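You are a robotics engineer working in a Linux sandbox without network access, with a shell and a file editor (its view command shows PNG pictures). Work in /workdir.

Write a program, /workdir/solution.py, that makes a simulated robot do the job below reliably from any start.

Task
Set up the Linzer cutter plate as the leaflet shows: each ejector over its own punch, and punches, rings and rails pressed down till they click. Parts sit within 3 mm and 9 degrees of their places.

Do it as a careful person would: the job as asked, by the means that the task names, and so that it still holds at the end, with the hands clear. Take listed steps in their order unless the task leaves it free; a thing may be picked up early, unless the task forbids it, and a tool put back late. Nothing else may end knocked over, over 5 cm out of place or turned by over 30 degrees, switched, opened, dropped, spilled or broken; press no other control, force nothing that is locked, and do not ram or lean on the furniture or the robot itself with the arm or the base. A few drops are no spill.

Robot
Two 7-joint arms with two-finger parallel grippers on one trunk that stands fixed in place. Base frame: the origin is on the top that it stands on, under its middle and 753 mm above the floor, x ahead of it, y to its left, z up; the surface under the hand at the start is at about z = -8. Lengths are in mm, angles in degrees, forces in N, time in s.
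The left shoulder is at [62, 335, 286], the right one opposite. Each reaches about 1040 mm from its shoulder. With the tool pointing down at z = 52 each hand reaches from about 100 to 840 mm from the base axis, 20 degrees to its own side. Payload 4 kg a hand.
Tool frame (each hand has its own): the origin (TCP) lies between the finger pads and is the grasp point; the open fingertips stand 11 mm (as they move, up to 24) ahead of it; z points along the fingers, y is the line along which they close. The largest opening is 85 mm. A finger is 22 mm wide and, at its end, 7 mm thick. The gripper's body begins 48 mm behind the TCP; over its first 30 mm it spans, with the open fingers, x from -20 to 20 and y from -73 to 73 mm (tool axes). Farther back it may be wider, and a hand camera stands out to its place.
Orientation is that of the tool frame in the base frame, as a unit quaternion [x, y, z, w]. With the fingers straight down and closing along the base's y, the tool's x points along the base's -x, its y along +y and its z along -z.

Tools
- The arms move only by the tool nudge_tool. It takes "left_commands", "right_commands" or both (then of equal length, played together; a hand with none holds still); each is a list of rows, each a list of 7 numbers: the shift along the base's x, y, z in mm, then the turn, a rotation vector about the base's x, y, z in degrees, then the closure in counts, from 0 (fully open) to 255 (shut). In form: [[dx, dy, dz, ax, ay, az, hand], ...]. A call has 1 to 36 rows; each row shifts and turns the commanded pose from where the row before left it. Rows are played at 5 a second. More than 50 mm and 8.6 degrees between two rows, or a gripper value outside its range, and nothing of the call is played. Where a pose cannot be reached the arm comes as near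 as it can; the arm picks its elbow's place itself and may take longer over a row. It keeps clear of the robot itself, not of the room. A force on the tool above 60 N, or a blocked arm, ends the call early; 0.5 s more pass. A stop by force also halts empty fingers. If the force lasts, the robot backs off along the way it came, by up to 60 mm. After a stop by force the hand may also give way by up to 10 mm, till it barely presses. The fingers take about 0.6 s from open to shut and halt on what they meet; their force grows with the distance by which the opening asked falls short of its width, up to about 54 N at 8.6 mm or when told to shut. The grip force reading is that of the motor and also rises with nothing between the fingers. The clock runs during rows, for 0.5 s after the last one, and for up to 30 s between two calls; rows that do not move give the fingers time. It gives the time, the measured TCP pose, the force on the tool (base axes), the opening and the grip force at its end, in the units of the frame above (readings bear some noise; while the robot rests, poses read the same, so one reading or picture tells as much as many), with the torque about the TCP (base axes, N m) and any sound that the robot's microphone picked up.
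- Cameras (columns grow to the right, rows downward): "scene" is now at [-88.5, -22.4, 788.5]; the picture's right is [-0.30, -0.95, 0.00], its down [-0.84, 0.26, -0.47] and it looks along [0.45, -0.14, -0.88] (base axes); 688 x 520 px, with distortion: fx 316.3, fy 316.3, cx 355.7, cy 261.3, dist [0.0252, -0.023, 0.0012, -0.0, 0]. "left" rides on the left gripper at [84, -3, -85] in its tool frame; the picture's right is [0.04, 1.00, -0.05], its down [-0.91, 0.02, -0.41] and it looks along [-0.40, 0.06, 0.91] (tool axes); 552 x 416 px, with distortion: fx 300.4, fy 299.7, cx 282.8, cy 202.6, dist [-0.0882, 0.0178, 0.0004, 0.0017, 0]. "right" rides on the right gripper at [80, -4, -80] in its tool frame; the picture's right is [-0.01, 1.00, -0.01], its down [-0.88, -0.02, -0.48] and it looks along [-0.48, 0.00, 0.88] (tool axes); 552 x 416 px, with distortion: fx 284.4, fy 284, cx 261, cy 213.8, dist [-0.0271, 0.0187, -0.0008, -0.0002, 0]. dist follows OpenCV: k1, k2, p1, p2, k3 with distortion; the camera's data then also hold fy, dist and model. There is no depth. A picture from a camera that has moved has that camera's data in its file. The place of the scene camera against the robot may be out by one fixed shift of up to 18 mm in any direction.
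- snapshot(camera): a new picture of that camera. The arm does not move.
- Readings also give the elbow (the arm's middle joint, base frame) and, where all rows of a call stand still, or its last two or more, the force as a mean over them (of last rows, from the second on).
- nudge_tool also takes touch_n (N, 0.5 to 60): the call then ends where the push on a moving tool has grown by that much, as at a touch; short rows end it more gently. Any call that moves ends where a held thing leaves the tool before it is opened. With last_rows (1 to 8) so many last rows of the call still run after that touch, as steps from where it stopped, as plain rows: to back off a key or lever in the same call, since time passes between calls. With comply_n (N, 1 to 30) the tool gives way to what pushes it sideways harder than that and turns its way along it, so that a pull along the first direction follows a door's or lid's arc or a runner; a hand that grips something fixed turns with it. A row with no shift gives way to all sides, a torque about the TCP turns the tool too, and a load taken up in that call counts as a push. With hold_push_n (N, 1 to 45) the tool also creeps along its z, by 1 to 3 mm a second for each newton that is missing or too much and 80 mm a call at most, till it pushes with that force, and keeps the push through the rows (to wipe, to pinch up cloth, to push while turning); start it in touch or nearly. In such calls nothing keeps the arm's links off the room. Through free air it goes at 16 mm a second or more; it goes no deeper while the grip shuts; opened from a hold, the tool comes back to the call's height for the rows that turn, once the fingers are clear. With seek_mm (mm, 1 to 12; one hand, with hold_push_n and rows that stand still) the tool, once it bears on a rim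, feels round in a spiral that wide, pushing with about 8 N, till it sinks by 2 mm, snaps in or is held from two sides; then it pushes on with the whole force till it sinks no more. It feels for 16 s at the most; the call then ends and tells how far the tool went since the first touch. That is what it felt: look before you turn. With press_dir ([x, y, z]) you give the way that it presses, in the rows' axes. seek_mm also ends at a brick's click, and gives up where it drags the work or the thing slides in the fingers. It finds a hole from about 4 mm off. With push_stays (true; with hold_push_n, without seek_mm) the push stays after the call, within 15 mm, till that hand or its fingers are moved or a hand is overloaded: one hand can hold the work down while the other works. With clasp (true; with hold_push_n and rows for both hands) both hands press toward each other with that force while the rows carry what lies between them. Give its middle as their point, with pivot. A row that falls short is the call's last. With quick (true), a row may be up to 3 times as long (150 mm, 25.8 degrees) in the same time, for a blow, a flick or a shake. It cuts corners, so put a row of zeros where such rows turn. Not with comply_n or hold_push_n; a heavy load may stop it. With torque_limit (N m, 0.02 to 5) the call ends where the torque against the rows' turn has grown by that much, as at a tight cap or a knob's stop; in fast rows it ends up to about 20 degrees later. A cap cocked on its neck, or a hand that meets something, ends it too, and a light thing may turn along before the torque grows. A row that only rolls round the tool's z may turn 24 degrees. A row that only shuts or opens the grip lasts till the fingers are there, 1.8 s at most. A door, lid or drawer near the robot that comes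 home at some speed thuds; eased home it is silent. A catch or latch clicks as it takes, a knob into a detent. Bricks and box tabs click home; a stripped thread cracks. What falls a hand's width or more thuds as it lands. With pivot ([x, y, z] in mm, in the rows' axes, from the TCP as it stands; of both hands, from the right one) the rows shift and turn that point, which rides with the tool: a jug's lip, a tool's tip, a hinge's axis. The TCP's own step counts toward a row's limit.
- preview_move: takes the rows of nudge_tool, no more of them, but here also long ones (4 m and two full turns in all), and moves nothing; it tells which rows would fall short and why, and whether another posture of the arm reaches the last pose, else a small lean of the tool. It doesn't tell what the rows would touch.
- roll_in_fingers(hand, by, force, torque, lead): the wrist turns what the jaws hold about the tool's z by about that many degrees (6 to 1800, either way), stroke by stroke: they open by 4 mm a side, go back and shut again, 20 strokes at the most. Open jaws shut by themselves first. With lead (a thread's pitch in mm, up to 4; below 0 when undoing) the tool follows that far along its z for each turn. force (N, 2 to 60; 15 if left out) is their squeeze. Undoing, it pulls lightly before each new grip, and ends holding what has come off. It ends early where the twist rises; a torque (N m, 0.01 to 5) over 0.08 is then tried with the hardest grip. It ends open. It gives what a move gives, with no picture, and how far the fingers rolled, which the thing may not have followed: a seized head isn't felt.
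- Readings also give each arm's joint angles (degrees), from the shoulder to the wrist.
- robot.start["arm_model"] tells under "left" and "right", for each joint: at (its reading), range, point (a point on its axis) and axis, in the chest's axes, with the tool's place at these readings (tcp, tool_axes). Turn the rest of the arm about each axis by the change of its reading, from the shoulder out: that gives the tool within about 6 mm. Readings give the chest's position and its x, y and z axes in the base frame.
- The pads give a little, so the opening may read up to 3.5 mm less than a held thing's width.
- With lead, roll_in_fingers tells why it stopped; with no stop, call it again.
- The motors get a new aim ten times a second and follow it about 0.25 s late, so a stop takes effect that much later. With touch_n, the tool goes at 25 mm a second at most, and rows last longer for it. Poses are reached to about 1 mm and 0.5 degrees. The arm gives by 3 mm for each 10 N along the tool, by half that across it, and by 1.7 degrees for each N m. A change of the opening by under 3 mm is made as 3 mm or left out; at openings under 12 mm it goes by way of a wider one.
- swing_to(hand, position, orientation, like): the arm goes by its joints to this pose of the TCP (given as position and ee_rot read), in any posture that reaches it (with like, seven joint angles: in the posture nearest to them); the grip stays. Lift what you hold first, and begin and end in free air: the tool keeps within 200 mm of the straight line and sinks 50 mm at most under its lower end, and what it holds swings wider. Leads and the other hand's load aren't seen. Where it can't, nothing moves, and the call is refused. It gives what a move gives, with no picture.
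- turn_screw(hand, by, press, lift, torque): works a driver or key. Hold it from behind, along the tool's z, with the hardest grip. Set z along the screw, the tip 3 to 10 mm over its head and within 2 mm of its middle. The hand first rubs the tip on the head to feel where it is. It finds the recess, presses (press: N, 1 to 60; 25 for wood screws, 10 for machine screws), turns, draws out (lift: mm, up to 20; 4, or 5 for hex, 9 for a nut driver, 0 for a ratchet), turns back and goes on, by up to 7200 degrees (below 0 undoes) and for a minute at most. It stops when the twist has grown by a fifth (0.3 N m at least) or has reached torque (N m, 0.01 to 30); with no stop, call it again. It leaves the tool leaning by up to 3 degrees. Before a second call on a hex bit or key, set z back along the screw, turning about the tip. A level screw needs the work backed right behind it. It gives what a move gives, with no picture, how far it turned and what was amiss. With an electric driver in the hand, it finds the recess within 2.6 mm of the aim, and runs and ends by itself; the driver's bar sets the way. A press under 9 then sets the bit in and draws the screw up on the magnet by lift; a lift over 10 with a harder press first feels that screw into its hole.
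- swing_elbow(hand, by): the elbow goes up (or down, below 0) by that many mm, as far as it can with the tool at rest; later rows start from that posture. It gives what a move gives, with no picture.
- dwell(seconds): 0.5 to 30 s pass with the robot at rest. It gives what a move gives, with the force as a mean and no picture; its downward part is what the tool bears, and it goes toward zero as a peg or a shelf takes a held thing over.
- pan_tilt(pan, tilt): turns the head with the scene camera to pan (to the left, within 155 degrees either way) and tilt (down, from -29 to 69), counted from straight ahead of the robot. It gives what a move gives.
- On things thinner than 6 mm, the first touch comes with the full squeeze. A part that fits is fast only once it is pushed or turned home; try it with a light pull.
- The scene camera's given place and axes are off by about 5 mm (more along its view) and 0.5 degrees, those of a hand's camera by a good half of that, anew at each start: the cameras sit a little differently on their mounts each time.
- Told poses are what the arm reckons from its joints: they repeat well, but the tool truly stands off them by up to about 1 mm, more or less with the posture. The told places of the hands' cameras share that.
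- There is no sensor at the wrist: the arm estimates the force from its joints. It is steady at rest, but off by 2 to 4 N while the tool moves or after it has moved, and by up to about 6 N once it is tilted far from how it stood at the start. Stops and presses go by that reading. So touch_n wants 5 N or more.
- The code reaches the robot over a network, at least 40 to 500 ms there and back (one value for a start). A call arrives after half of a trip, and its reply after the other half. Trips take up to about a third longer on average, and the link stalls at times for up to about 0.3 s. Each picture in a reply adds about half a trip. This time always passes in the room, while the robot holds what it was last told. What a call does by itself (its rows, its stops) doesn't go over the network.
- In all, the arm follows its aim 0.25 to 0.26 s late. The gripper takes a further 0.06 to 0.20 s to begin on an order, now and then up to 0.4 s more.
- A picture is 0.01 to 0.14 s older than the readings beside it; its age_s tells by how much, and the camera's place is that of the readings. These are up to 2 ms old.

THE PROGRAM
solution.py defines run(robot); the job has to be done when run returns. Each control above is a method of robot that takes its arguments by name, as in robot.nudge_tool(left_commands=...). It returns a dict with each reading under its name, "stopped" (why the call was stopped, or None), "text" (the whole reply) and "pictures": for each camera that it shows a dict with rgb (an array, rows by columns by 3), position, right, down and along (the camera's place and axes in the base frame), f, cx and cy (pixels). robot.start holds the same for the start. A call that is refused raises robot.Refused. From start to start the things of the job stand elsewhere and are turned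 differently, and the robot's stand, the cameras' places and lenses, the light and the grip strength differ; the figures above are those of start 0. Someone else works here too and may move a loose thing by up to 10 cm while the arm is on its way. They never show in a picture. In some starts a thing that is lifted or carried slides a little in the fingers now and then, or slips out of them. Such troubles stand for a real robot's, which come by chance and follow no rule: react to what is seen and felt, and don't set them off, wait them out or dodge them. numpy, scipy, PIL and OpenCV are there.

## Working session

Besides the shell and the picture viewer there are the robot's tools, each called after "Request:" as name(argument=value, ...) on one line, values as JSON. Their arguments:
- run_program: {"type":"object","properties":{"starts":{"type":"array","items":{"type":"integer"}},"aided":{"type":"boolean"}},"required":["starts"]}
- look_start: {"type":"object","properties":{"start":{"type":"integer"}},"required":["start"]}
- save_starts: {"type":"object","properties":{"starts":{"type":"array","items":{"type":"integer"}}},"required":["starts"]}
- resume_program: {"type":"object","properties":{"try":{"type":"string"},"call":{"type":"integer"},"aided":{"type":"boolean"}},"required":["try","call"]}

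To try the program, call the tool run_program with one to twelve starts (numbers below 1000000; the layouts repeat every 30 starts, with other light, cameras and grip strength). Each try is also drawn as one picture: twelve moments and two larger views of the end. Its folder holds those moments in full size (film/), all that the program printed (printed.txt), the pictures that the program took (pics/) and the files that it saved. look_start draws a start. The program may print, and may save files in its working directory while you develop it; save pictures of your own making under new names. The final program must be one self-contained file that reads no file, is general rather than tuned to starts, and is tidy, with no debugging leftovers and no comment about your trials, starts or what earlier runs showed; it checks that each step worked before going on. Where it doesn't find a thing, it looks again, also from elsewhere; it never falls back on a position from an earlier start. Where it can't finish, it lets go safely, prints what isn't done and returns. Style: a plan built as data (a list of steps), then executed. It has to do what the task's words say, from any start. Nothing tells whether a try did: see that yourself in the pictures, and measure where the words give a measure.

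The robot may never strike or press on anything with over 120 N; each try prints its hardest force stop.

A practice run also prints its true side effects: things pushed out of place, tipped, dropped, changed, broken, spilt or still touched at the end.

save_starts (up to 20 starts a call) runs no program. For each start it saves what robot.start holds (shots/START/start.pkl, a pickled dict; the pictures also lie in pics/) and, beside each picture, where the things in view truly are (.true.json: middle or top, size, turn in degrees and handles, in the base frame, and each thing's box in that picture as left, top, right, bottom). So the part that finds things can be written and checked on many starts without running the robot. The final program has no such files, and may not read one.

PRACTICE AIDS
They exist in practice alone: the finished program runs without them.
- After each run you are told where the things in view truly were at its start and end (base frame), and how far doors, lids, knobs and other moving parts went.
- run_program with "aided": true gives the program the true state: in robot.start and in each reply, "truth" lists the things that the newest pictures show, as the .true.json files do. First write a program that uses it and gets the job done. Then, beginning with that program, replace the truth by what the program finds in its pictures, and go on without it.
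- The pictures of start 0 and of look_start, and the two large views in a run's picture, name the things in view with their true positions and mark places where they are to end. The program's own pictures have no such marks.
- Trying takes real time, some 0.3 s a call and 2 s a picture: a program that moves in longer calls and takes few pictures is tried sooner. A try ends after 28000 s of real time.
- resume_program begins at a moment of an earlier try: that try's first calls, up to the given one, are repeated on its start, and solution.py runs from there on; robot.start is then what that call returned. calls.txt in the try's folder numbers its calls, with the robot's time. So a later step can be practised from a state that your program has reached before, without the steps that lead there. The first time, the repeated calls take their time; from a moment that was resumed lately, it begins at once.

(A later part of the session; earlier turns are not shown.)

```bash
cd /workdir && ls && ls src runs && wc -l src/* && cat src/a_geo.py src/b_shape.py
```

```text
base.py
build.py
dev.py
kin0.py
lst.py
lst.txt
lst2.py
m22.pkl
meas0.py
meas1.py
meas2.py
meas3.py
meas4.py
meas5.py
meas6.py
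mont.py
pics
runs
shots
solution.py
src
start0
t_survey.py
v
runs:
003_start4
004_start22
005_start1
005_start8

src:
a_geo.py
b_shape.py
c_parts.py
d_view.py
g_arm.py
h_world.py
y_dev.py
   86 src/a_geo.py
   91 src/b_shape.py
  131 src/c_parts.py
  128 src/d_view.py
  165 src/g_arm.py
  100 src/h_world.py
   10 src/y_dev.py
  711 total
"""Sets up the Linzer cutter plate: punches, ejectors, fluted rings and roller rails.

Every part is a prism. Its pose is found by matching its edges to the hand cameras' pictures,
first where it lies, then between the fingers, and at last on the plate.
Lengths are in mm. A pose is a 4 x 4 matrix; a part's origin is the middle of its underside.
"""
from functools import lru_cache
from itertools import permutations

import cv2
import numpy as np
from scipy.spatial.transform import Rotation

# --------------------------------------------------------------------------- geometry

X, Y, Z = np.eye(3)
DOWN = np.diag([-1.0, 1.0, -1.0])


def norm(v):
    return np.linalg.norm(v, axis=-1)


def unit(v):
    v = np.asarray(v, float)
    return v / np.maximum(norm(v), 1e-9)[..., None]


def turn(vector):
    """Rotation matrices from rotation vectors in degrees."""
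    vector = np.asarray(vector, float)
    flat = Rotation.from_rotvec(np.radians(vector).reshape(-1, 3)).as_matrix()
    return flat.reshape(vector.shape[:-1] + (3, 3))


def turn_vector(matrix):
    return Rotation.from_matrix(matrix).as_rotvec(degrees=True)


def angle_between(a, b):
    return np.degrees(np.arccos(np.clip(np.sum(unit(a) * unit(b), axis=-1), -1, 1)))


def turn_onto(a, b):
    """The least rotation that takes direction a to direction b."""
    axis = np.cross(a, b)
    if norm(axis) < 1e-9:
        axis = np.cross(a, [0.6, 0.8, 0.1])
    return turn(unit(axis) * angle_between(a, b))


def pose(position=(0, 0, 0), rotation=np.eye(3)):
    matrix = np.eye(4)
    matrix[:3, :3], matrix[:3, 3] = rotation, position
    return matrix


def inverse(p):
    return pose(-p[:3, :3].T @ p[:3, 3], p[:3, :3].T)


def apply(p, points):
    return np.asarray(points) @ p[:3, :3].T + p[:3, 3]


def shifted(p, shift):
    return pose(p[:3, 3] + shift, p[:3, :3])


def turned(p, rotation, about):
    return pose(about + rotation @ (p[:3, 3] - about), rotation @ p[:3, :3])


def heading(v):
    return np.degrees(np.arctan2(v[1], v[0]))


def polar(radius, degrees):
    a = np.radians(degrees)
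    return np.stack([radius * np.cos(a), radius * np.sin(a)], axis=-1)


def grid(*axes):
    return np.stack(np.meshgrid(*axes, indexing="ij"), axis=-1).reshape(-1, len(axes)).astype(float)


# --------------------------------------------------------------------------- shapes

CONVEX, CONCAVE, SMOOTH = range(3)


def circle(radius, corners=32):
    return polar(radius, np.arange(corners) * 360 / corners)


def rectangle(length, width):
    return np.array([[1, 1], [-1, 1], [-1, -1], [1, -1]]) * [length / 2, width / 2]


def side_normals(outline):
    along = unit(np.roll(outline, -1, 0) - outline)
    return np.c_[along[:, 1], -along[:, 0]]


def widened(outline, by):
    """The outline moved outward; sharp points are cut off."""
    after = side_normals(outline)
    corners = []
    for point, a, b in zip(outline, np.roll(after, 1, 0), after):
        if by > 0 and a @ b < -0.1 and a[0] * b[1] > a[1] * b[0]:
            mid = unit(a + b)
            corners += [point + by * (n + mid) / (1 + n @ mid) for n in (a, b)]
        else:
            corners.append(point + by * (a + b) / (1 + a @ b))
    return np.array(corners)


class Shape:
    """A body made of upright walls. A wall is (outline, low, high, is_hole, stands_on_floor)."""

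    BOUNDS = np.vstack([np.c_[circle(1, 24), np.zeros(24)], Z, -Z])

    def __init__(self, walls, spacing=2.0):
        edges, sides, solids = [], [], []
        for index, (outline, low, high, hole, floored) in enumerate(walls):
            normals = np.c_[side_normals(outline) * (-1 if hole else 1), np.zeros(len(outline))]
            for i, (a, b) in enumerate(zip(outline, np.roll(outline, -1, 0))):
                n, before, along = normals[i], normals[i - 1], unit(np.r_[b - a, 0])
                sides.append(np.r_[a, b - a, low, high])
                count = int(np.ceil(norm(b - a) / spacing))
                step = norm(b - a) / count
                for xy in a + np.outer(np.arange(count) + 0.5, b - a) / count:
                    edges.append([*xy, high, *along, *n, *Z, step, CONVEX, index])
                    edges.append([*xy, low, *along, *n, *(Z if floored else -Z), step,
                                  CONCAVE if floored else CONVEX, index])
                kind = SMOOTH if n @ before > 0.62 else CONCAVE if before @ along > 0 else CONVEX
                count = int(np.ceil((high - low) / spacing))
                step = (high - low) / count
                for z in low + step * (np.arange(count) + 0.5):
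                    edges.append([*a, z, *Z, *n, *before, step, kind, index])
            if not hole:
                solids.append(np.array([[*p, z] for p in outline for z in (low, high)]))
        edges = np.array(edges)
        self.points, self.along, self.face_a, self.face_b = np.split(edges[:, :12], 4, axis=1)
        self.length, self.kind, self.wall = edges[:, 12:].T
        self.sides = np.array(sides, np.float32)
        self.extents = np.array([(corners @ self.BOUNDS.T).max(0) for corners in solids])
        self.outline, _, self.height = walls[0][:3]
        self.corners = solids[0]
        self.middle = Z * self.height / 2
        self.radius = norm(self.corners - self.middle).max()

    def visible(self, eye):
        """Indices of the edge points that show from the eye, given in the body's own frame."""
        rays = eye - self.points
        a, b = (rays * self.face_a).sum(1) > 0, (rays * self.face_b).sum(1) > 0
        facing = np.where(self.kind == CONVEX, a | b, np.where(self.kind == CONCAVE, a & b, a ^ b))
        index = np.flatnonzero(facing & (self.length > 0))
        px, py, pz = self.points[index].astype(np.float32).T[..., None]
        rx, ry, rz = unit(rays[index]).astype(np.float32).T[..., None]
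        ax, ay, ex, ey, low, high = self.sides.T
        cross = rx * ey - ry * ex + np.float32(1e-9)
        reach = ((ax - px) * ey - (ay - py) * ex) / cross
        share = ((ax - px) * ry - (ay - py) * rx) / cross
        z = pz + reach * rz
        hidden = (reach > 0.2) & (share >= 0) & (share <= 1) & (z > low) & (z < high)
        return index[~hidden.any(1)]

    def distance(self, points):
        """How far the points (in the body's frame) lie outside it; holes count as filled."""
        reach = points @ self.BOUNDS.T
        distance = (reach - self.extents.max(0)).max(1)
        near = distance < 15
        distance[near] = (reach[near][:, None] - self.extents).max(2).min(1)
        return distance
```

```bash
cd /workdir && cat src/c_parts.py src/d_view.py
```

```text
# --------------------------------------------------------------------------- the kit and the gripper

# Proportions of the kit for a plate 240 mm long; its true scale is measured.
DECK, BOSS, PITCH, PIN_X, PIN_Y, TALL, RECESS = 14.0, 5.0, 74.3, 85.4, 58.3, 29.0, 4.2
HALF_HEART = np.array([[11.25, 0.7], [12.5, 4.5], [11.4, 8.5], [8.35, 11.05], [4.1, 10.95]])
FIGURES = {  # core outline, the punch's margin around it, turns that map it onto itself
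    "star": (polar(np.tile([12.45, 6.4], 5), 90 + 36 * np.arange(10)), 1.0, 5),
    "heart": (np.vstack([[0, -12.05], HALF_HEART, [0, 7.25], HALF_HEART[::-1] * [-1, 1]]), 0.0, 1),
    "diamond": (np.array([[9.7, 0], [0, 13.55], [-9.7, 0], [0, -13.55]]), 0.65, 2),
}


def figure(name, play=0.0):
    core, margin, _ = FIGURES[name]
    return widened(core, margin + play)


def flutes(radius, corners):
    a = np.arange(corners) * 360 / corners
    return polar(radius + 0.52 * np.cos(np.radians(12 * a)) - 0.09 * np.cos(np.radians(24 * a)), a)


def scaled(walls, scale, spacing):
    return Shape([(o * scale, low * scale, high * scale, *rest) for o, low, high, *rest in walls], spacing)


def plate_shape(scale, pockets=(), spacing=3.0):
    walls = [(rectangle(239.1, 139.2), 0, DECK, False, False)]
    for x in (-PITCH, 0, PITCH):
        walls.append((circle(21.9) + [x, 0], DECK, DECK + BOSS - 0.3, False, True))
    for x, name in zip((-PITCH, 0, PITCH), pockets):
        walls.append((figure(name, 1.1 if name == "diamond" else 0.75) + [x, 0], DECK, DECK + BOSS - 0.3, True, True))
    for centre in rectangle(2 * PIN_X, 2 * PIN_Y):
        walls.append((circle(3, 10) + centre, DECK, DECK + 11.5, False, True))
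    return scaled(walls, scale, spacing)


def part_shape(kind, name, scale, spacing):
    if kind == "punch":
        return scaled([(figure(name), 0, TALL, False, False)], scale, spacing)
    if kind == "ejector":
        return scaled([(circle(21.35), 0.4, 14.8, False, False),
                       (figure(name, 1.3 if name == "diamond" else 0.95), 0.4, 14.8, True, False)], scale, spacing)
    if kind == "rail":
        holes = [(circle(3.5, 10) + [x, 0], 0.3, TALL - 0.3, True, False) for x in (-PIN_X, PIN_X)]
        return scaled([(rectangle(220.6, 18), 0.3, TALL - 0.3, False, False)] + holes, scale, 2 * spacing)
    corners = 72 if spacing < 3 else 36
    ring = scaled([(flutes(23.55, corners), 0, TALL, False, False),
                   (flutes(23.5, corners), 0, TALL, True, False)], scale, 1.3 * spacing)
    below_bevel = (ring.wall == 0) & (ring.points[:, 2] < ring.height - 1)
    ring.points[below_bevel, :2] *= 1.045
    ring.outline, ring.corners = ring.outline * 1.045, ring.corners * [1.045, 1.045, 1]
    ring.extents[:, :-2] *= 1.045
    return ring


def slab(length, width, height, spacing=8.0):
    return Shape([(rectangle(length, width), 0, height, False, False)], spacing)


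def fingertip(gap):
    """How far the fingertips stand ahead of the TCP at this opening."""
    return np.sqrt(57.5 ** 2 - (gap / 2 - 5.6) ** 2) - 33.0


def closure_for(gap):
    return float(np.interp(gap, [0, 11.2, 21.6, 31.7, 41.6, 52.1, 85], [252, 220, 190, 160, 130, 100, 0]))


def finger_boxes(gap):
    """The fingers and their links as boxes (low corner, high corner) in the tool frame."""
    tip, half = fingertip(gap), gap / 2
    boxes = np.array([[[-11, half, tip - 15], [11, half + 7.5, tip]],
                      [[-11, half, tip - 38], [11, half + 15, tip - 15]],
                      [[-14, half, tip - 44], [14, half + 24, tip - 38]],
                      [[-20, half, tip - 62], [20, half + 32, tip - 44]],
                      [[-20, 0, -95], [20, 58 + 0.4 * half, tip - 59]]])
    return np.concatenate([boxes, np.sort(boxes * [1, -1, 1], axis=1)])


def box_skin(box, spacing):
    points = grid(*[np.linspace(a, b, int((b - a) / spacing) + 2) for a, b in np.transpose(box)])
    return points[(np.isclose(points, box[0]) | np.isclose(points, box[1])).any(1)]


BODY_BOXES = [[[-38, -38, -145], [38, 38, -70]],    # palm
              [[38, -28, -122], [112, 28, -72]],    # hand camera
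              [[-46, -50, -205], [80, 50, -145]]]   # wrist


@lru_cache(maxsize=None)
def gripper_skin(gap):
    """Points on the gripper's surface in the tool frame, for an opening in whole mm."""
    spacings = [5, 8, 14, 18, 30] * 2 + [35] * 3
    return np.vstack([box_skin(box, s) for box, s in zip([*finger_boxes(gap), *np.array(BODY_BOXES)], spacings)])


def pad_model(gap):
    """The two finger pads as a shape, and its pose in the tool frame."""
    arc = polar(5.3, np.linspace(0, 90, 5)) + [5.7, -5.3]
    outline = np.vstack([[11, -35], arc, arc[::-1] * [-1, 1], [-11, -35]])
    pads = Shape([(outline, gap / 2, gap / 2 + 6.4, False, False),
                  (outline, -gap / 2 - 6.4, -gap / 2, False, False)], 1.0)
    x, y, z = pads.points.T
    rubber = (x > 10.99) & (abs(z) < gap / 2 + 0.01)
    z[rubber] += 1.15 * np.sign(z[rubber])
    pads.length[y < -33] = 0
    return pads, pose(Z * fingertip(gap), turn(90 * X))


class Thing:
    """A body on the table; its pose is None while its place is unknown."""

    def __init__(self, name, shape, at=None):
        self.name, self.shape, self.pose = name, shape, at

    @property
    def middle(self):
        return apply(self.pose, self.shape.middle)


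class Part(Thing):
    def __init__(self, kind, figure_name, scale):
        super().__init__(f"{figure_name} {kind}".strip(), part_shape(kind, figure_name, scale, 2.0))
        self.kind, self.figure, self.seat = kind, figure_name, None
        self.sketch = part_shape(kind, figure_name, scale, 4.5)
        self.fold = FIGURES[figure_name][2] if figure_name else {"ring": 12, "rail": 2}[kind]
        self.flip = turned(np.eye(4), turn(180 * Y), self.shape.corners.mean(0) * Z)
        self.symmetries = [pose(rotation=turn(Z * 360 * k / self.fold)) for k in range(self.fold)]


# --------------------------------------------------------------------------- pictures

def lookup(image, pixels):
    pixels = np.asarray(pixels, np.float32)
    table = pixels.reshape(len(pixels), -1, 2)
    values = cv2.remap(image, table, None, cv2.INTER_LINEAR, borderMode=cv2.BORDER_CONSTANT)
    return values.reshape(pixels.shape[:-1] + image.shape[2:])


class View:
    """One picture with its camera. `mount` is the shared correction of that camera's told pose."""

    def __init__(self, picture, mount, tool=None, gap=85.0):
        self.rgb = np.asarray(picture["rgb"])
        axes = np.array([picture["right"], picture["down"], picture["along"]]).T
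        self.told = pose(picture["position"], Rotation.from_matrix(axes).as_matrix())
        self.mount, self.tool, self.gap = mount, tool, gap
        self.focal = np.array([picture["f"], picture.get("fy", picture["f"])])
        self.centre = np.array([picture["cx"], picture["cy"]])
        self.distortion = picture.get("dist", np.zeros(5))
        self.size = np.array(self.rgb.shape[1::-1])
        logs = np.log(self.rgb.astype(np.float32) + 25)
        self.colour = logs @ np.float32([[0.3, 0.6, 0.1], [0.9, -0.9, 0], [0.4, 0.4, -0.8]]).T
        sharp = cv2.GaussianBlur(self.colour, (0, 0), 0.6) - cv2.GaussianBlur(self.colour, (0, 0), 4)
        self.slope = [cv2.Scharr(sharp, -1, 1, 0) / 32, cv2.Scharr(sharp, -1, 0, 1) / 32]
        self.grain = max(0.003, float(np.median(norm(np.dstack(self.slope)))))
        self.free = np.zeros(self.rgb.shape[:2], np.uint8)
        self.free[3:-3, 3:-3] = 1
        if tool is not None:
            for box in finger_boxes(gap):
                self.blank(apply(tool, grid(*box.T)), 3)

    @property
    def pose(self):
        return self.told @ self.mount

    @property
    def eye(self):
        return self.pose[:3, 3]

    def project(self, points):
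        camera = self.pose
        local = (points - camera[:3, 3]) @ camera[:3, :3]
        depth = np.maximum(local[..., 2], 1.0)
        x, y = local[..., 0] / depth, local[..., 1] / depth
        k1, k2, p1, p2, k3 = self.distortion
        r = np.minimum(x * x + y * y, 2.2)
        gain = 1 + r * (k1 + r * (k2 + r * k3)) + 2 * np.clip(p1 * y + p2 * x, -0.02, 0.02)
        return np.stack([x * gain + p2 * r, y * gain + p1 * r], axis=-1) * self.focal + self.centre

    def blank(self, points, margin, mask=None):
        """Rules out the part of the picture that these points' hull covers."""
        mask = self.free if mask is None else mask
        hull = cv2.convexHull(np.clip(self.project(points), -9000, 9000).round().astype(np.int32))
        cv2.fillConvexPoly(mask, hull, 0)
        cv2.polylines(mask, [hull], True, 0, 2 * margin + 1)

    def shows(self, pixels):
        column, row = np.moveaxis(np.clip(pixels.round(), 0, self.size - 1).astype(int), -1, 0)
        return self.free[row, column] > 0

    def edges(self, shape, at):
        """The shape's edge points in this picture: indices, pixels, normals, lengths in pixels."""
        index = shape.visible(apply(inverse(at), self.eye))
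        pixels = self.project(apply(at, shape.points[index]))
        along = (self.project(apply(at, shape.points[index] + 0.1 * shape.along[index])) - pixels) * 10
        normals = unit(along[:, ::-1] * [1, -1])
        return index, pixels, normals, norm(along) * shape.length[index]

    def contrast(self, pixels, normals, offsets):
        """How strongly the picture changes across each edge point, at offsets along its normal."""
        where = pixels[:, None] + normals[:, None] * offsets[:, None]
        gx, gy = (lookup(slope, where) for slope in self.slope)
        nx, ny = normals.astype(np.float32).T[..., None, None]
        across, along = ((gx * nx + gy * ny) ** 2).sum(-1), ((gy * nx - gx * ny) ** 2).sum(-1)
        return np.sqrt(np.maximum(across - 2 * along, 0)) / self.grain


def belief(contrast):
    return contrast ** 2 / (contrast ** 2 + 6.0)


def nearest_edges(view, pixels, normals, reach):
    """Offset to the likeliest picture edge along each normal, and the belief in it."""
    offsets = np.arange(-np.ceil(reach) - 0.5, np.ceil(reach) + 1, 0.5)
    profile = view.contrast(pixels, normals, offsets)
    left, mid, right = profile[:, :-2], profile[:, 1:-1], profile[:, 2:]
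    merit = np.sqrt(mid) * belief(mid) * (mid >= left) * (mid > right) * np.exp(-(offsets[1:-1] / reach) ** 2)
    best = np.arange(len(pixels)), merit.argmax(1)
    bend = np.minimum(left[best] + right[best] - 2 * mid[best], -1e-6)
    offset = offsets[1:-1][best[1]] + np.clip(0.25 * (left[best] - right[best]) / bend, -0.25, 0.25)
    return offset, belief(mid[best]) * (merit[best] > 0)


def adjust(shape, views, place, spreads, reaches):
    """Fits parameters so that the shape's edges lie on the pictures' edges.

    place(parameters, view) gives the shape's pose (which may stretch it) as that view has it.
    `spreads` are the parameters' expected errors, `reaches` the search widths in pixels, one a round.
    """
    spreads = np.asarray(spreads, float)
    values = np.zeros(len(spreads))
    for reach in reaches:
        rows, misses, weights = [], [], []
        for view in views:
            at = place(values, view)
            index, pixels, normals, lengths = view.edges(shape, at)
            keep = view.shows(pixels)
            if not keep.any():
                continue
            points, pixels, normals = shape.points[index[keep]], pixels[keep], normals[keep]
            miss, trust = nearest_edges(view, pixels, normals, reach)
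            moved = np.array([apply(place(values + step, view), points) for step in 0.01 * np.eye(len(values))])
            rows.append(((view.project(moved) - pixels) * normals).sum(-1).T * 100)
            misses.append(miss)
            weights.append(trust * np.minimum(lengths[keep], 6) / 6)
        if not rows:
            break
        rows, misses, weights = np.vstack(rows), np.concatenate(misses), np.concatenate(weights)
        step = np.zeros(len(values))
        for _ in range(3):
            w = weights / (1 + ((misses - rows @ step) / (0.35 * reach)) ** 2)
            step = np.linalg.solve((rows.T * w) @ rows + np.diag(spreads ** -2),
                                   rows.T @ (w * misses) - values / spreads ** 2)
        values = values + step
    return values
```

```bash
cd /workdir && cat src/g_arm.py src/h_world.py src/y_dev.py t_survey.py build.py dev.py mont.py
```

```text
# --------------------------------------------------------------------------- arms

class Trouble(Exception):
    """A step went wrong in a way that a fresh look and a new attempt may mend."""


class Linkage:
    """An arm's kinematics, from the model that the robot tells."""

    def __init__(self, model, chest):
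        self.points, self.axes = np.array(model["point"]) + chest, unit(model["axis"])
        self.tcp, self.tool = np.array(model["tcp"]) + chest, np.array(model["tool_axes"]).T
        self.low, self.high = np.array(model["range"]).T
        self.tcp, self.tool, self.points, self.axes = (v[0] for v in self.forward(-np.array([model["at"]])))
        self.shoulder = np.r_[self.points[0, :2], self.points[1, 2]]
        self.upper, self.fore, self.hand = np.diff([*self.points[1::2, 2], self.tcp[2]])

    def forward(self, postures):
        """TCP positions, tool axes, joint points and joint axes for rows of joint angles."""
        rotation, shift, points, axes = np.tile(np.eye(3), (len(postures), 1, 1)), 0.0, [], []
        for point, axis, angles in zip(self.points, self.axes, np.transpose(postures)):
            points.append(rotation @ point + shift)
            axes.append(rotation @ axis)
            rotation = rotation @ turn(angles[:, None] * axis)
            shift = points[-1] - rotation @ point
        return rotation @ self.tcp + shift, rotation @ self.tool, np.stack(points, 1), np.stack(axes, 1)

    def follow(self, postures, goal, rounds=7):
        """Bends each posture by the least that reaches the goal; keeps those within the joints' ranges."""
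        for _ in range(rounds):
            tcp, tool, points, axes = self.forward(postures)
            error = np.c_[(goal[:3, 3] - tcp) / 300, np.radians(turn_vector(goal[:3, :3] @ tool.transpose(0, 2, 1)))]
            rates = np.concatenate([np.cross(axes, tcp[:, None] - points) / 300, axes], axis=2)
            step = rates @ np.linalg.solve(rates.transpose(0, 2, 1) @ rates + 1e-4 * np.eye(6), error[..., None])
            postures = postures + np.clip(np.degrees(step[..., 0]), -20, 20)
        return postures[(abs(error).max(1) < 0.004) & (self.room(postures).min(1) > 1.5)]

    def room(self, postures):
        return np.minimum(postures - self.low, self.high - postures)

    def postures(self, goal):
        """Postures that reach the goal, with the elbow swung to several sides."""
        reach = goal[:3, 3] - self.hand * goal[:3, 2] - self.shoulder
        span, way = norm(reach), unit(reach)
        if not 225 < span < self.upper + self.fore - 8:
            return np.empty((0, 7))
        along = (span ** 2 + self.upper ** 2 - self.fore ** 2) / (2 * span)
        up = unit(Z - way * way[2])
        swings = polar(np.sqrt(self.upper ** 2 - along ** 2), np.repeat([-45, -30, -15, 0, 15, 30, 45], 4))
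        elbows = way * along + swings @ [up, np.cross(way, up)]
        flips = [np.resize([1, 1, -1, -1], len(elbows)), 1, np.resize([1, -1], len(elbows))]
        frame, angles = np.tile(np.eye(3), (len(elbows), 1, 1)), []
        for limb, flip in zip([elbows, reach - elbows, goal[None, :3, 2]], flips):
            local = (unit(limb)[:, None] @ frame)[:, 0]
            angles += [heading(local.T * flip), flip * angle_between(local, Z)]
            frame = frame @ turn(angles[-2][:, None] * Z) @ turn(angles[-1][:, None] * Y)
        angles.append(heading((frame.transpose(0, 2, 1) @ goal[:3, :3] @ self.tool.T)[:, :, 0].T))
        return self.follow(np.transpose(angles) * np.sign(self.axes.sum(1)), goal, 4)

    def strain(self, postures):
        """Grows as postures near the joints' ends, straighten the wrist or swing the elbow aside."""
        _, _, points, axes = self.forward(postures)
        cramped = (np.maximum(0, [30, 20, 30, 8, 30, 20, 40] - self.room(postures)) ** 2).sum(1) / 60
        return (cramped + 10 * axes[:, 3, 2] ** 2 + np.maximum(0, 18 - abs(postures[:, 5])) / 3
                + (postures[:, [0, 2, 4]] ** 2).sum(1) / 100 ** 2)

    def spine(self, postures):
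        """Points along the middle of the upper arm, forearm and wrist."""
        points = self.forward(postures)[2]
        return np.concatenate([points[:, 2:], (points[:, 2:-1] + points[:, 3:]) / 2], axis=1)


class Arm:
    """One arm with its gripper and camera."""

    def __init__(self, robot, side, readings):
        self.robot, self.side, self.readings = robot, side, readings
        self.outward = 1 if side == "left" else -1
        self.linkage = Linkage(robot.start["arm_model"][side], np.array(robot.start["chest position"]))
        self.mount, self.aim, self.closure = np.eye(4), self.tool, 0.0
        self.held, self.hold = None, None
        self.told_camera = inverse(self.tool) @ View(robot.start["pictures"][side], self.mount).told

    def reading(self, name):
        return np.array(self.readings[f"{self.side}_{name}"], float)

    @property
    def tool(self):
        return pose(self.reading("position"), Rotation.from_quat(self.reading("ee_rot")).as_matrix())

    @property
    def posture(self):
        return self.reading("joint angles")

    @property
    def gap(self):
        return float(self.reading("finger_gap"))

    def look(self):
        picture = self.robot.snapshot(camera=self.side)["pictures"][self.side]
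        view = View(picture, self.mount, self.tool, self.gap)
        keep_view(self, picture)  # DEV
        return view

    def looking_at(self, target, distance, bearing, slant):
        """The tool pose that puts the camera at this bearing from the target and this far off the vertical."""
        camera = self.told_camera @ self.mount
        ray = camera[:3, :3] @ unit([0, -0.2, 1])
        lean = np.degrees(np.arctan2(-ray[0], ray[2])) - slant
        rotation = turn(Z * (bearing + 180)) @ turn(Y * lean) @ DOWN
        return pose(target - rotation @ (camera[:3, 3] + distance * ray), rotation)

    def rows(self, path, stride=45.0):
        rows = []
        for a, b in zip([self.aim] + path, path):
            step = np.r_[b[:3, 3] - a[:3, 3], turn_vector(b[:3, :3] @ a[:3, :3].T)]
            count = int(max(1, np.ceil(norm(step[:3]) / stride), np.ceil(norm(step[3:]) / 8.4)))
            rows += [[*map(float, step / count), self.closure]] * count
        return rows

    def play(self, rows, **options):
        reply = self.robot.nudge_tool(**{f"{self.side}_commands": rows}, **options)
        self.readings.update(reply)
        note_reply(self, reply, rows, options)  # DEV
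        return reply

    def can_follow(self, path):
        rows = self.rows(path)
        while len(rows) > 36:
            pairs = [np.array(rows[i:i + 2]) for i in range(0, len(rows), 2)]
            rows = [[*map(float, pair[:, :6].sum(0)), self.closure] for pair in pairs]
        reply = self.robot.preview_move(**{f"{self.side}_commands": rows})
        if "fall short" in reply["text"]: log("preview", reply["text"][:200])  # DEV
        return "fall short" not in reply["text"]

    def move(self, *path, stride=45.0, **options):
        """Moves along straight lines through the poses. Gives the reason if it was stopped."""
        rows = self.rows(list(path), stride)
        for first in range(0, len(rows), 36):
            stopped = self.play(rows[first:first + 36], **options)["stopped"]
            if stopped:
                self.aim = self.tool
                return stopped
        self.aim = path[-1]
        return None

    def swing(self, goal, posture):
        try:
            reply = self.robot.swing_to(hand=self.side, position=goal[:3, 3].tolist(), like=posture.tolist(),
                                        orientation=Rotation.from_matrix(goal[:3, :3]).as_quat().tolist())
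        except self.robot.Refused as refusal:
            raise Trouble(f"the {self.side} arm cannot get there") from refusal
        self.readings.update(reply)
        note_reply(self, reply, None, {})  # DEV
        self.aim = self.tool if reply["stopped"] else goal

    def set_gap(self, gap):
        self.closure = 255.0 if gap <= 0 else closure_for(gap)
        self.play([[0.0] * 6 + [self.closure]])

    def miss(self, goal):
        """How far the tool is from the goal: mm, degrees."""
        return norm(goal[:3, 3] - self.tool[:3, 3]), norm(turn_vector(goal[:3, :3] @ self.tool[:3, :3].T))


# --------------------------------------------------------------------------- free space

class Space:
    """What stands on the table, and moves that keep clear of it."""

    def __init__(self, robot):
        self.robot = robot
        readings = dict(robot.start)
        self.arms = [Arm(robot, side, readings) for side in ("left", "right")]
        self.floor, self.scale = -5.0, 1.0
        self.plate = self.leaflet = None
        self.boards, self.parts, self.clutter = [], [], []
        post = Shape([(circle(62, 12), 0, 330, False, False)], 50)
        mast = Shape([(circle(75, 12), 0, 850, False, False)], 50)
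        self.posts = [Thing("arm's foot", post, pose(arm.linkage.shoulder * [1, 1, 0] - 20 * Z)) for arm in self.arms]
        self.posts.append(Thing("mast", mast, pose(-20 * Z)))

    def things(self, but=()):
        everything = [self.plate, self.leaflet, *self.boards, *self.parts, *self.clutter, *self.posts]
        but = [*but, *(arm.held for arm in self.arms)]
        return [thing for thing in everything if thing not in but and thing and thing.pose is not None]

    def other(self, arm):
        return self.arms[arm is self.arms[0]]

    def clearance(self, points, but=(), enough=40.0):
        """The least distance from the points to the table, the walls behind the leaflet, or any thing."""
        least = min(enough, points[:, 2].min() - self.floor)
        low, high = points.min(0), points.max(0)
        for thing in self.things(but):
            if norm(np.clip(thing.middle, low, high) - thing.middle) < thing.shape.radius + enough:
                local = apply(inverse(thing.pose), points)
                least = min(least, thing.shape.distance(local).min())
        if self.leaflet:
            right = self.leaflet.pose[:3, 0]
            offsets = points - self.leaflet.middle
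            least = min(least, 690 + (offsets @ right).min(), 90 - (offsets @ np.cross(Z, right)).max())
        return least

    def hand_clearance(self, arm, tool, gap=None, but=()):
        points = gripper_skin(round(arm.gap if gap is None else gap))
        if arm.held and gap is None:
            points = np.vstack([points, apply(arm.hold, arm.held.sketch.points)])
        return self.clearance(apply(tool, points), but)

    def limbs_clear(self, arm, postures):
        return self.clearance(arm.linkage.spine(postures).reshape(-1, 3), self.posts[:2], 70) > 58

    def best_posture(self, arm, goal, near=None):
        """The most comfortable posture for the goal and its cost, or (None, inf)."""
        postures = arm.linkage.postures(goal)
        if len(postures):
            costs = arm.linkage.strain(postures)
            if near is not None:
                costs = costs + abs(postures - near).max(1) / 90
            for k in np.argsort(costs):
                if self.limbs_clear(arm, postures[k:k + 1]):
                    return postures[k], costs[k]
        return None, np.inf

    def route(self, arm, goal, posture):
        """The lowest clear path: straight up, across as the joints would sweep, and straight down."""
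        start = arm.tool
        needed = min(14.0, self.hand_clearance(arm, start) + 6, self.hand_clearance(arm, goal) + 6)
        for rise in (0, 25, 50, 85, 130, 190, 260):
            level = min(start[2, 3], goal[2, 3]) + rise
            tops = [shifted(end, Z * max(level - end[2, 3], rise / 3)) for end in (start, goal)]
            ends = [arm.linkage.follow(q[None], top) for q, top in zip((arm.posture, posture), tops)]
            first, last = (end[0] if len(end) else q for end, q in zip(ends, (arm.posture, posture)))
            sweep = np.linspace(first, last, 40)
            tcp, tool = arm.linkage.forward(sweep)[:2]
            turning = norm(turn_vector(tool[1:] @ tool[:-1].transpose(0, 2, 1))).max() / 8.2
            sweep = np.linspace(first, last, int(39 * max(turning, norm(np.diff(tcp, axis=0)).max() / 40)) + 2)
            path = [pose(*pair) for pair in zip(*arm.linkage.forward(sweep)[:2])]
            path[0], path[-1] = tops
            if self.limbs_clear(arm, sweep) and all(self.hand_clearance(arm, p) > needed for p in path):
                return path, last
        raise Trouble(f"the {arm.side} hand has no clear way")

    def travel(self, arm, goal):
        """Takes the hand through free air to the goal."""
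        posture, _ = self.best_posture(arm, goal, arm.posture)
        if posture is None:
            raise Trouble(f"the {arm.side} hand cannot reach there")
        path, last = self.route(arm, goal, posture)
        if arm.can_follow(path + [goal]):
            stopped = arm.move(*path, goal)
            if stopped:
                raise Trouble(f"the {arm.side} hand was stopped on its way: {stopped}")
            log("travel", arm.side, goal[:3, 3], len(path), posture.round(), (arm.posture - posture).round())  # DEV
        if arm.miss(goal)[0] > 4 or arm.miss(goal)[1] > 2 or abs(arm.posture - posture).max() > 60:
            path, last = self.route(arm, goal, posture)
            arm.move(path[0])
            arm.swing(path[-1], last)
            arm.move(goal)
        if arm.miss(goal)[0] > 4 or arm.miss(goal)[1] > 2:
            arm.aim = arm.tool
            raise Trouble(f"the {arm.side} hand fell short")


import pickle as _pickle, time as _time  # DEV
_LOG = dict(views=[], notes=[], t0=_time.time(), tag='', calls=0)  # DEV
np.set_printoptions(precision=2, suppress=True, linewidth=200)  # DEV
def log(*a): print(f"[{_time.time() - _LOG['t0']:.0f} v{len(_LOG['views'])}]", *a)  # DEV
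def keep_view(arm, picture): _LOG['views'].append(dict(hand=arm.side, tag=_LOG['tag'], pic=picture, tool=arm.tool, gap=arm.gap, truth=arm.readings.get('truth'), clock=arm.readings['clock']))  # DEV
def keep(**k): _LOG['notes'].append(dict(n=len(_LOG['views']), **k))  # DEV
def dump(**k): _pickle.dump({**_LOG, **k}, open('log.pkl', 'wb'))  # DEV
def note_reply(arm, r, rows, options):  # DEV
    extra = [l for l in r['text'].split('\n') if not l.startswith(('left_', 'right_', 'chest', 'head', 'clock', 'left joints', 'right joints'))]  # DEV
    if extra or options or rows is None: log('  reply', arm.side, 'swing' if rows is None else len(rows), options, r['clock'], arm.tool[:3, 3], 'F', arm.reading('force'), 'gap', arm.gap, extra)  # DEV
def run(robot):
    w=Space(robot); T={t['name']:t for t in robot.start['truth']}
    p=T['cutter plate']; P=np.array(p['centre'])*[1,1,0]+[0,0,-5]; at=pose(P,turn(Z*p['yaw']))
    w.plate=Thing('plate',plate_shape(1),at)
    w.leaflet=Thing('leaflet',slab(460,340,3),at@pose([0,240,135],turn(54*X)))
    def park(a): w.travel(a,a.looking_at(np.array([330,np.clip(P[1]+a.outward*520,-760,560),0]),330,90*a.outward,0))
    try:
        park(w.arms[1])
        for a in w.arms:
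            _LOG['tag']='plate'
            for b,s,d in [(180,5,230),(180+a.outward*80,20,210)][::-1]:
                w.travel(a,a.looking_at(P+15*Z,d,b,s)); a.look()
            _LOG['tag']='survey'
            for off in (40,160,280,400,520):
                w.travel(a,a.looking_at(np.array([335,P[1]+a.outward*off,0]),310,90*a.outward,0)); a.look()
    except Trouble as e: log('trouble',e)
    dump(start=robot.start); log('done')
import glob,sys,re
s=''.join(open(f).read() for f in sorted(glob.glob('/workdir/src/*.py')))
args=sys.argv[1:]
if 'final' in args:
    s=''.join(l for l in s.splitlines(True) if not l.rstrip().endswith('# DEV'))
for a in args:
    if a.endswith('.py'): s+=open(a).read()
compile(s,'solution.py','exec')
open('/workdir/solution.py','w').write(s.rstrip()+'\n'); print(len(s.splitlines()),'lines')
import pickle,glob,sys,time
for _f in sorted(glob.glob('/workdir/src/*.py')): exec(compile(open(_f).read(),_f,'exec'))
from mont import mont
np.set_printoptions(precision=2,suppress=True,linewidth=170)
def draw(view,items,centre=None,half=60,scale=4):
    im=view.rgb[:,:,::-1].copy(); im[view.free==0]=im[view.free==0]//2+np.uint8([40,0,0])
    o=np.zeros(2)
    if centre is not None:
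        o=view.project(np.array(centre,float)).round()-half
        im=cv2.warpAffine(im,np.c_[np.eye(2),-o],(2*half,2*half))
    im=cv2.resize(im,None,fx=scale,fy=scale,interpolation=cv2.INTER_CUBIC)
    for k,(sh,at) in enumerate(items):
        i,px,n,l=view.edges(sh,at)
        for p in ((px-o+.5)*scale-.5).round().astype(int):
            if abs(p).max()<1e4: cv2.circle(im,(int(p[0]),int(p[1])),1 if scale>2 else 0,[(0,255,0),(255,0,255),(0,255,255),(255,255,0)][k%4],-1)
    return im
def qpose(p,q): return pose(p,Rotation.from_quat(q).as_matrix())
import cv2,numpy as np,sys,pickle
def load(f):
    if f.endswith('.pkl'):
        d=pickle.load(open(f,'rb')); p=list(d['pictures'].values())[0]; return p['rgb'][:,:,::-1].copy()
    return cv2.imread(f)
def mont(ims,cols,out,scale=1,rot=False):
    ims=[load(i) if isinstance(i,str) else i for i in ims]
    if rot: ims=[i[::-1,::-1] for i in ims]
    ims=[cv2.resize(i,None,fx=scale,fy=scale,interpolation=cv2.INTER_CUBIC if scale>1 else cv2.INTER_AREA) for i in ims]
    h=max(i.shape[0] for i in ims); w=max(i.shape[1] for i in ims)
    rows=(len(ims)+cols-1)//cols
    o=np.zeros((rows*h,cols*w,3),np.uint8)
    for k,i in enumerate(ims): o[k//cols*h:k//cols*h+i.shape[0],k%cols*w:k%cols*w+i.shape[1]]=i
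    cv2.imwrite(out,o)
if __name__=='__main__':
    mont(sys.argv[5:],int(sys.argv[2]),sys.argv[1],float(sys.argv[3]),int(sys.argv[4]))
```

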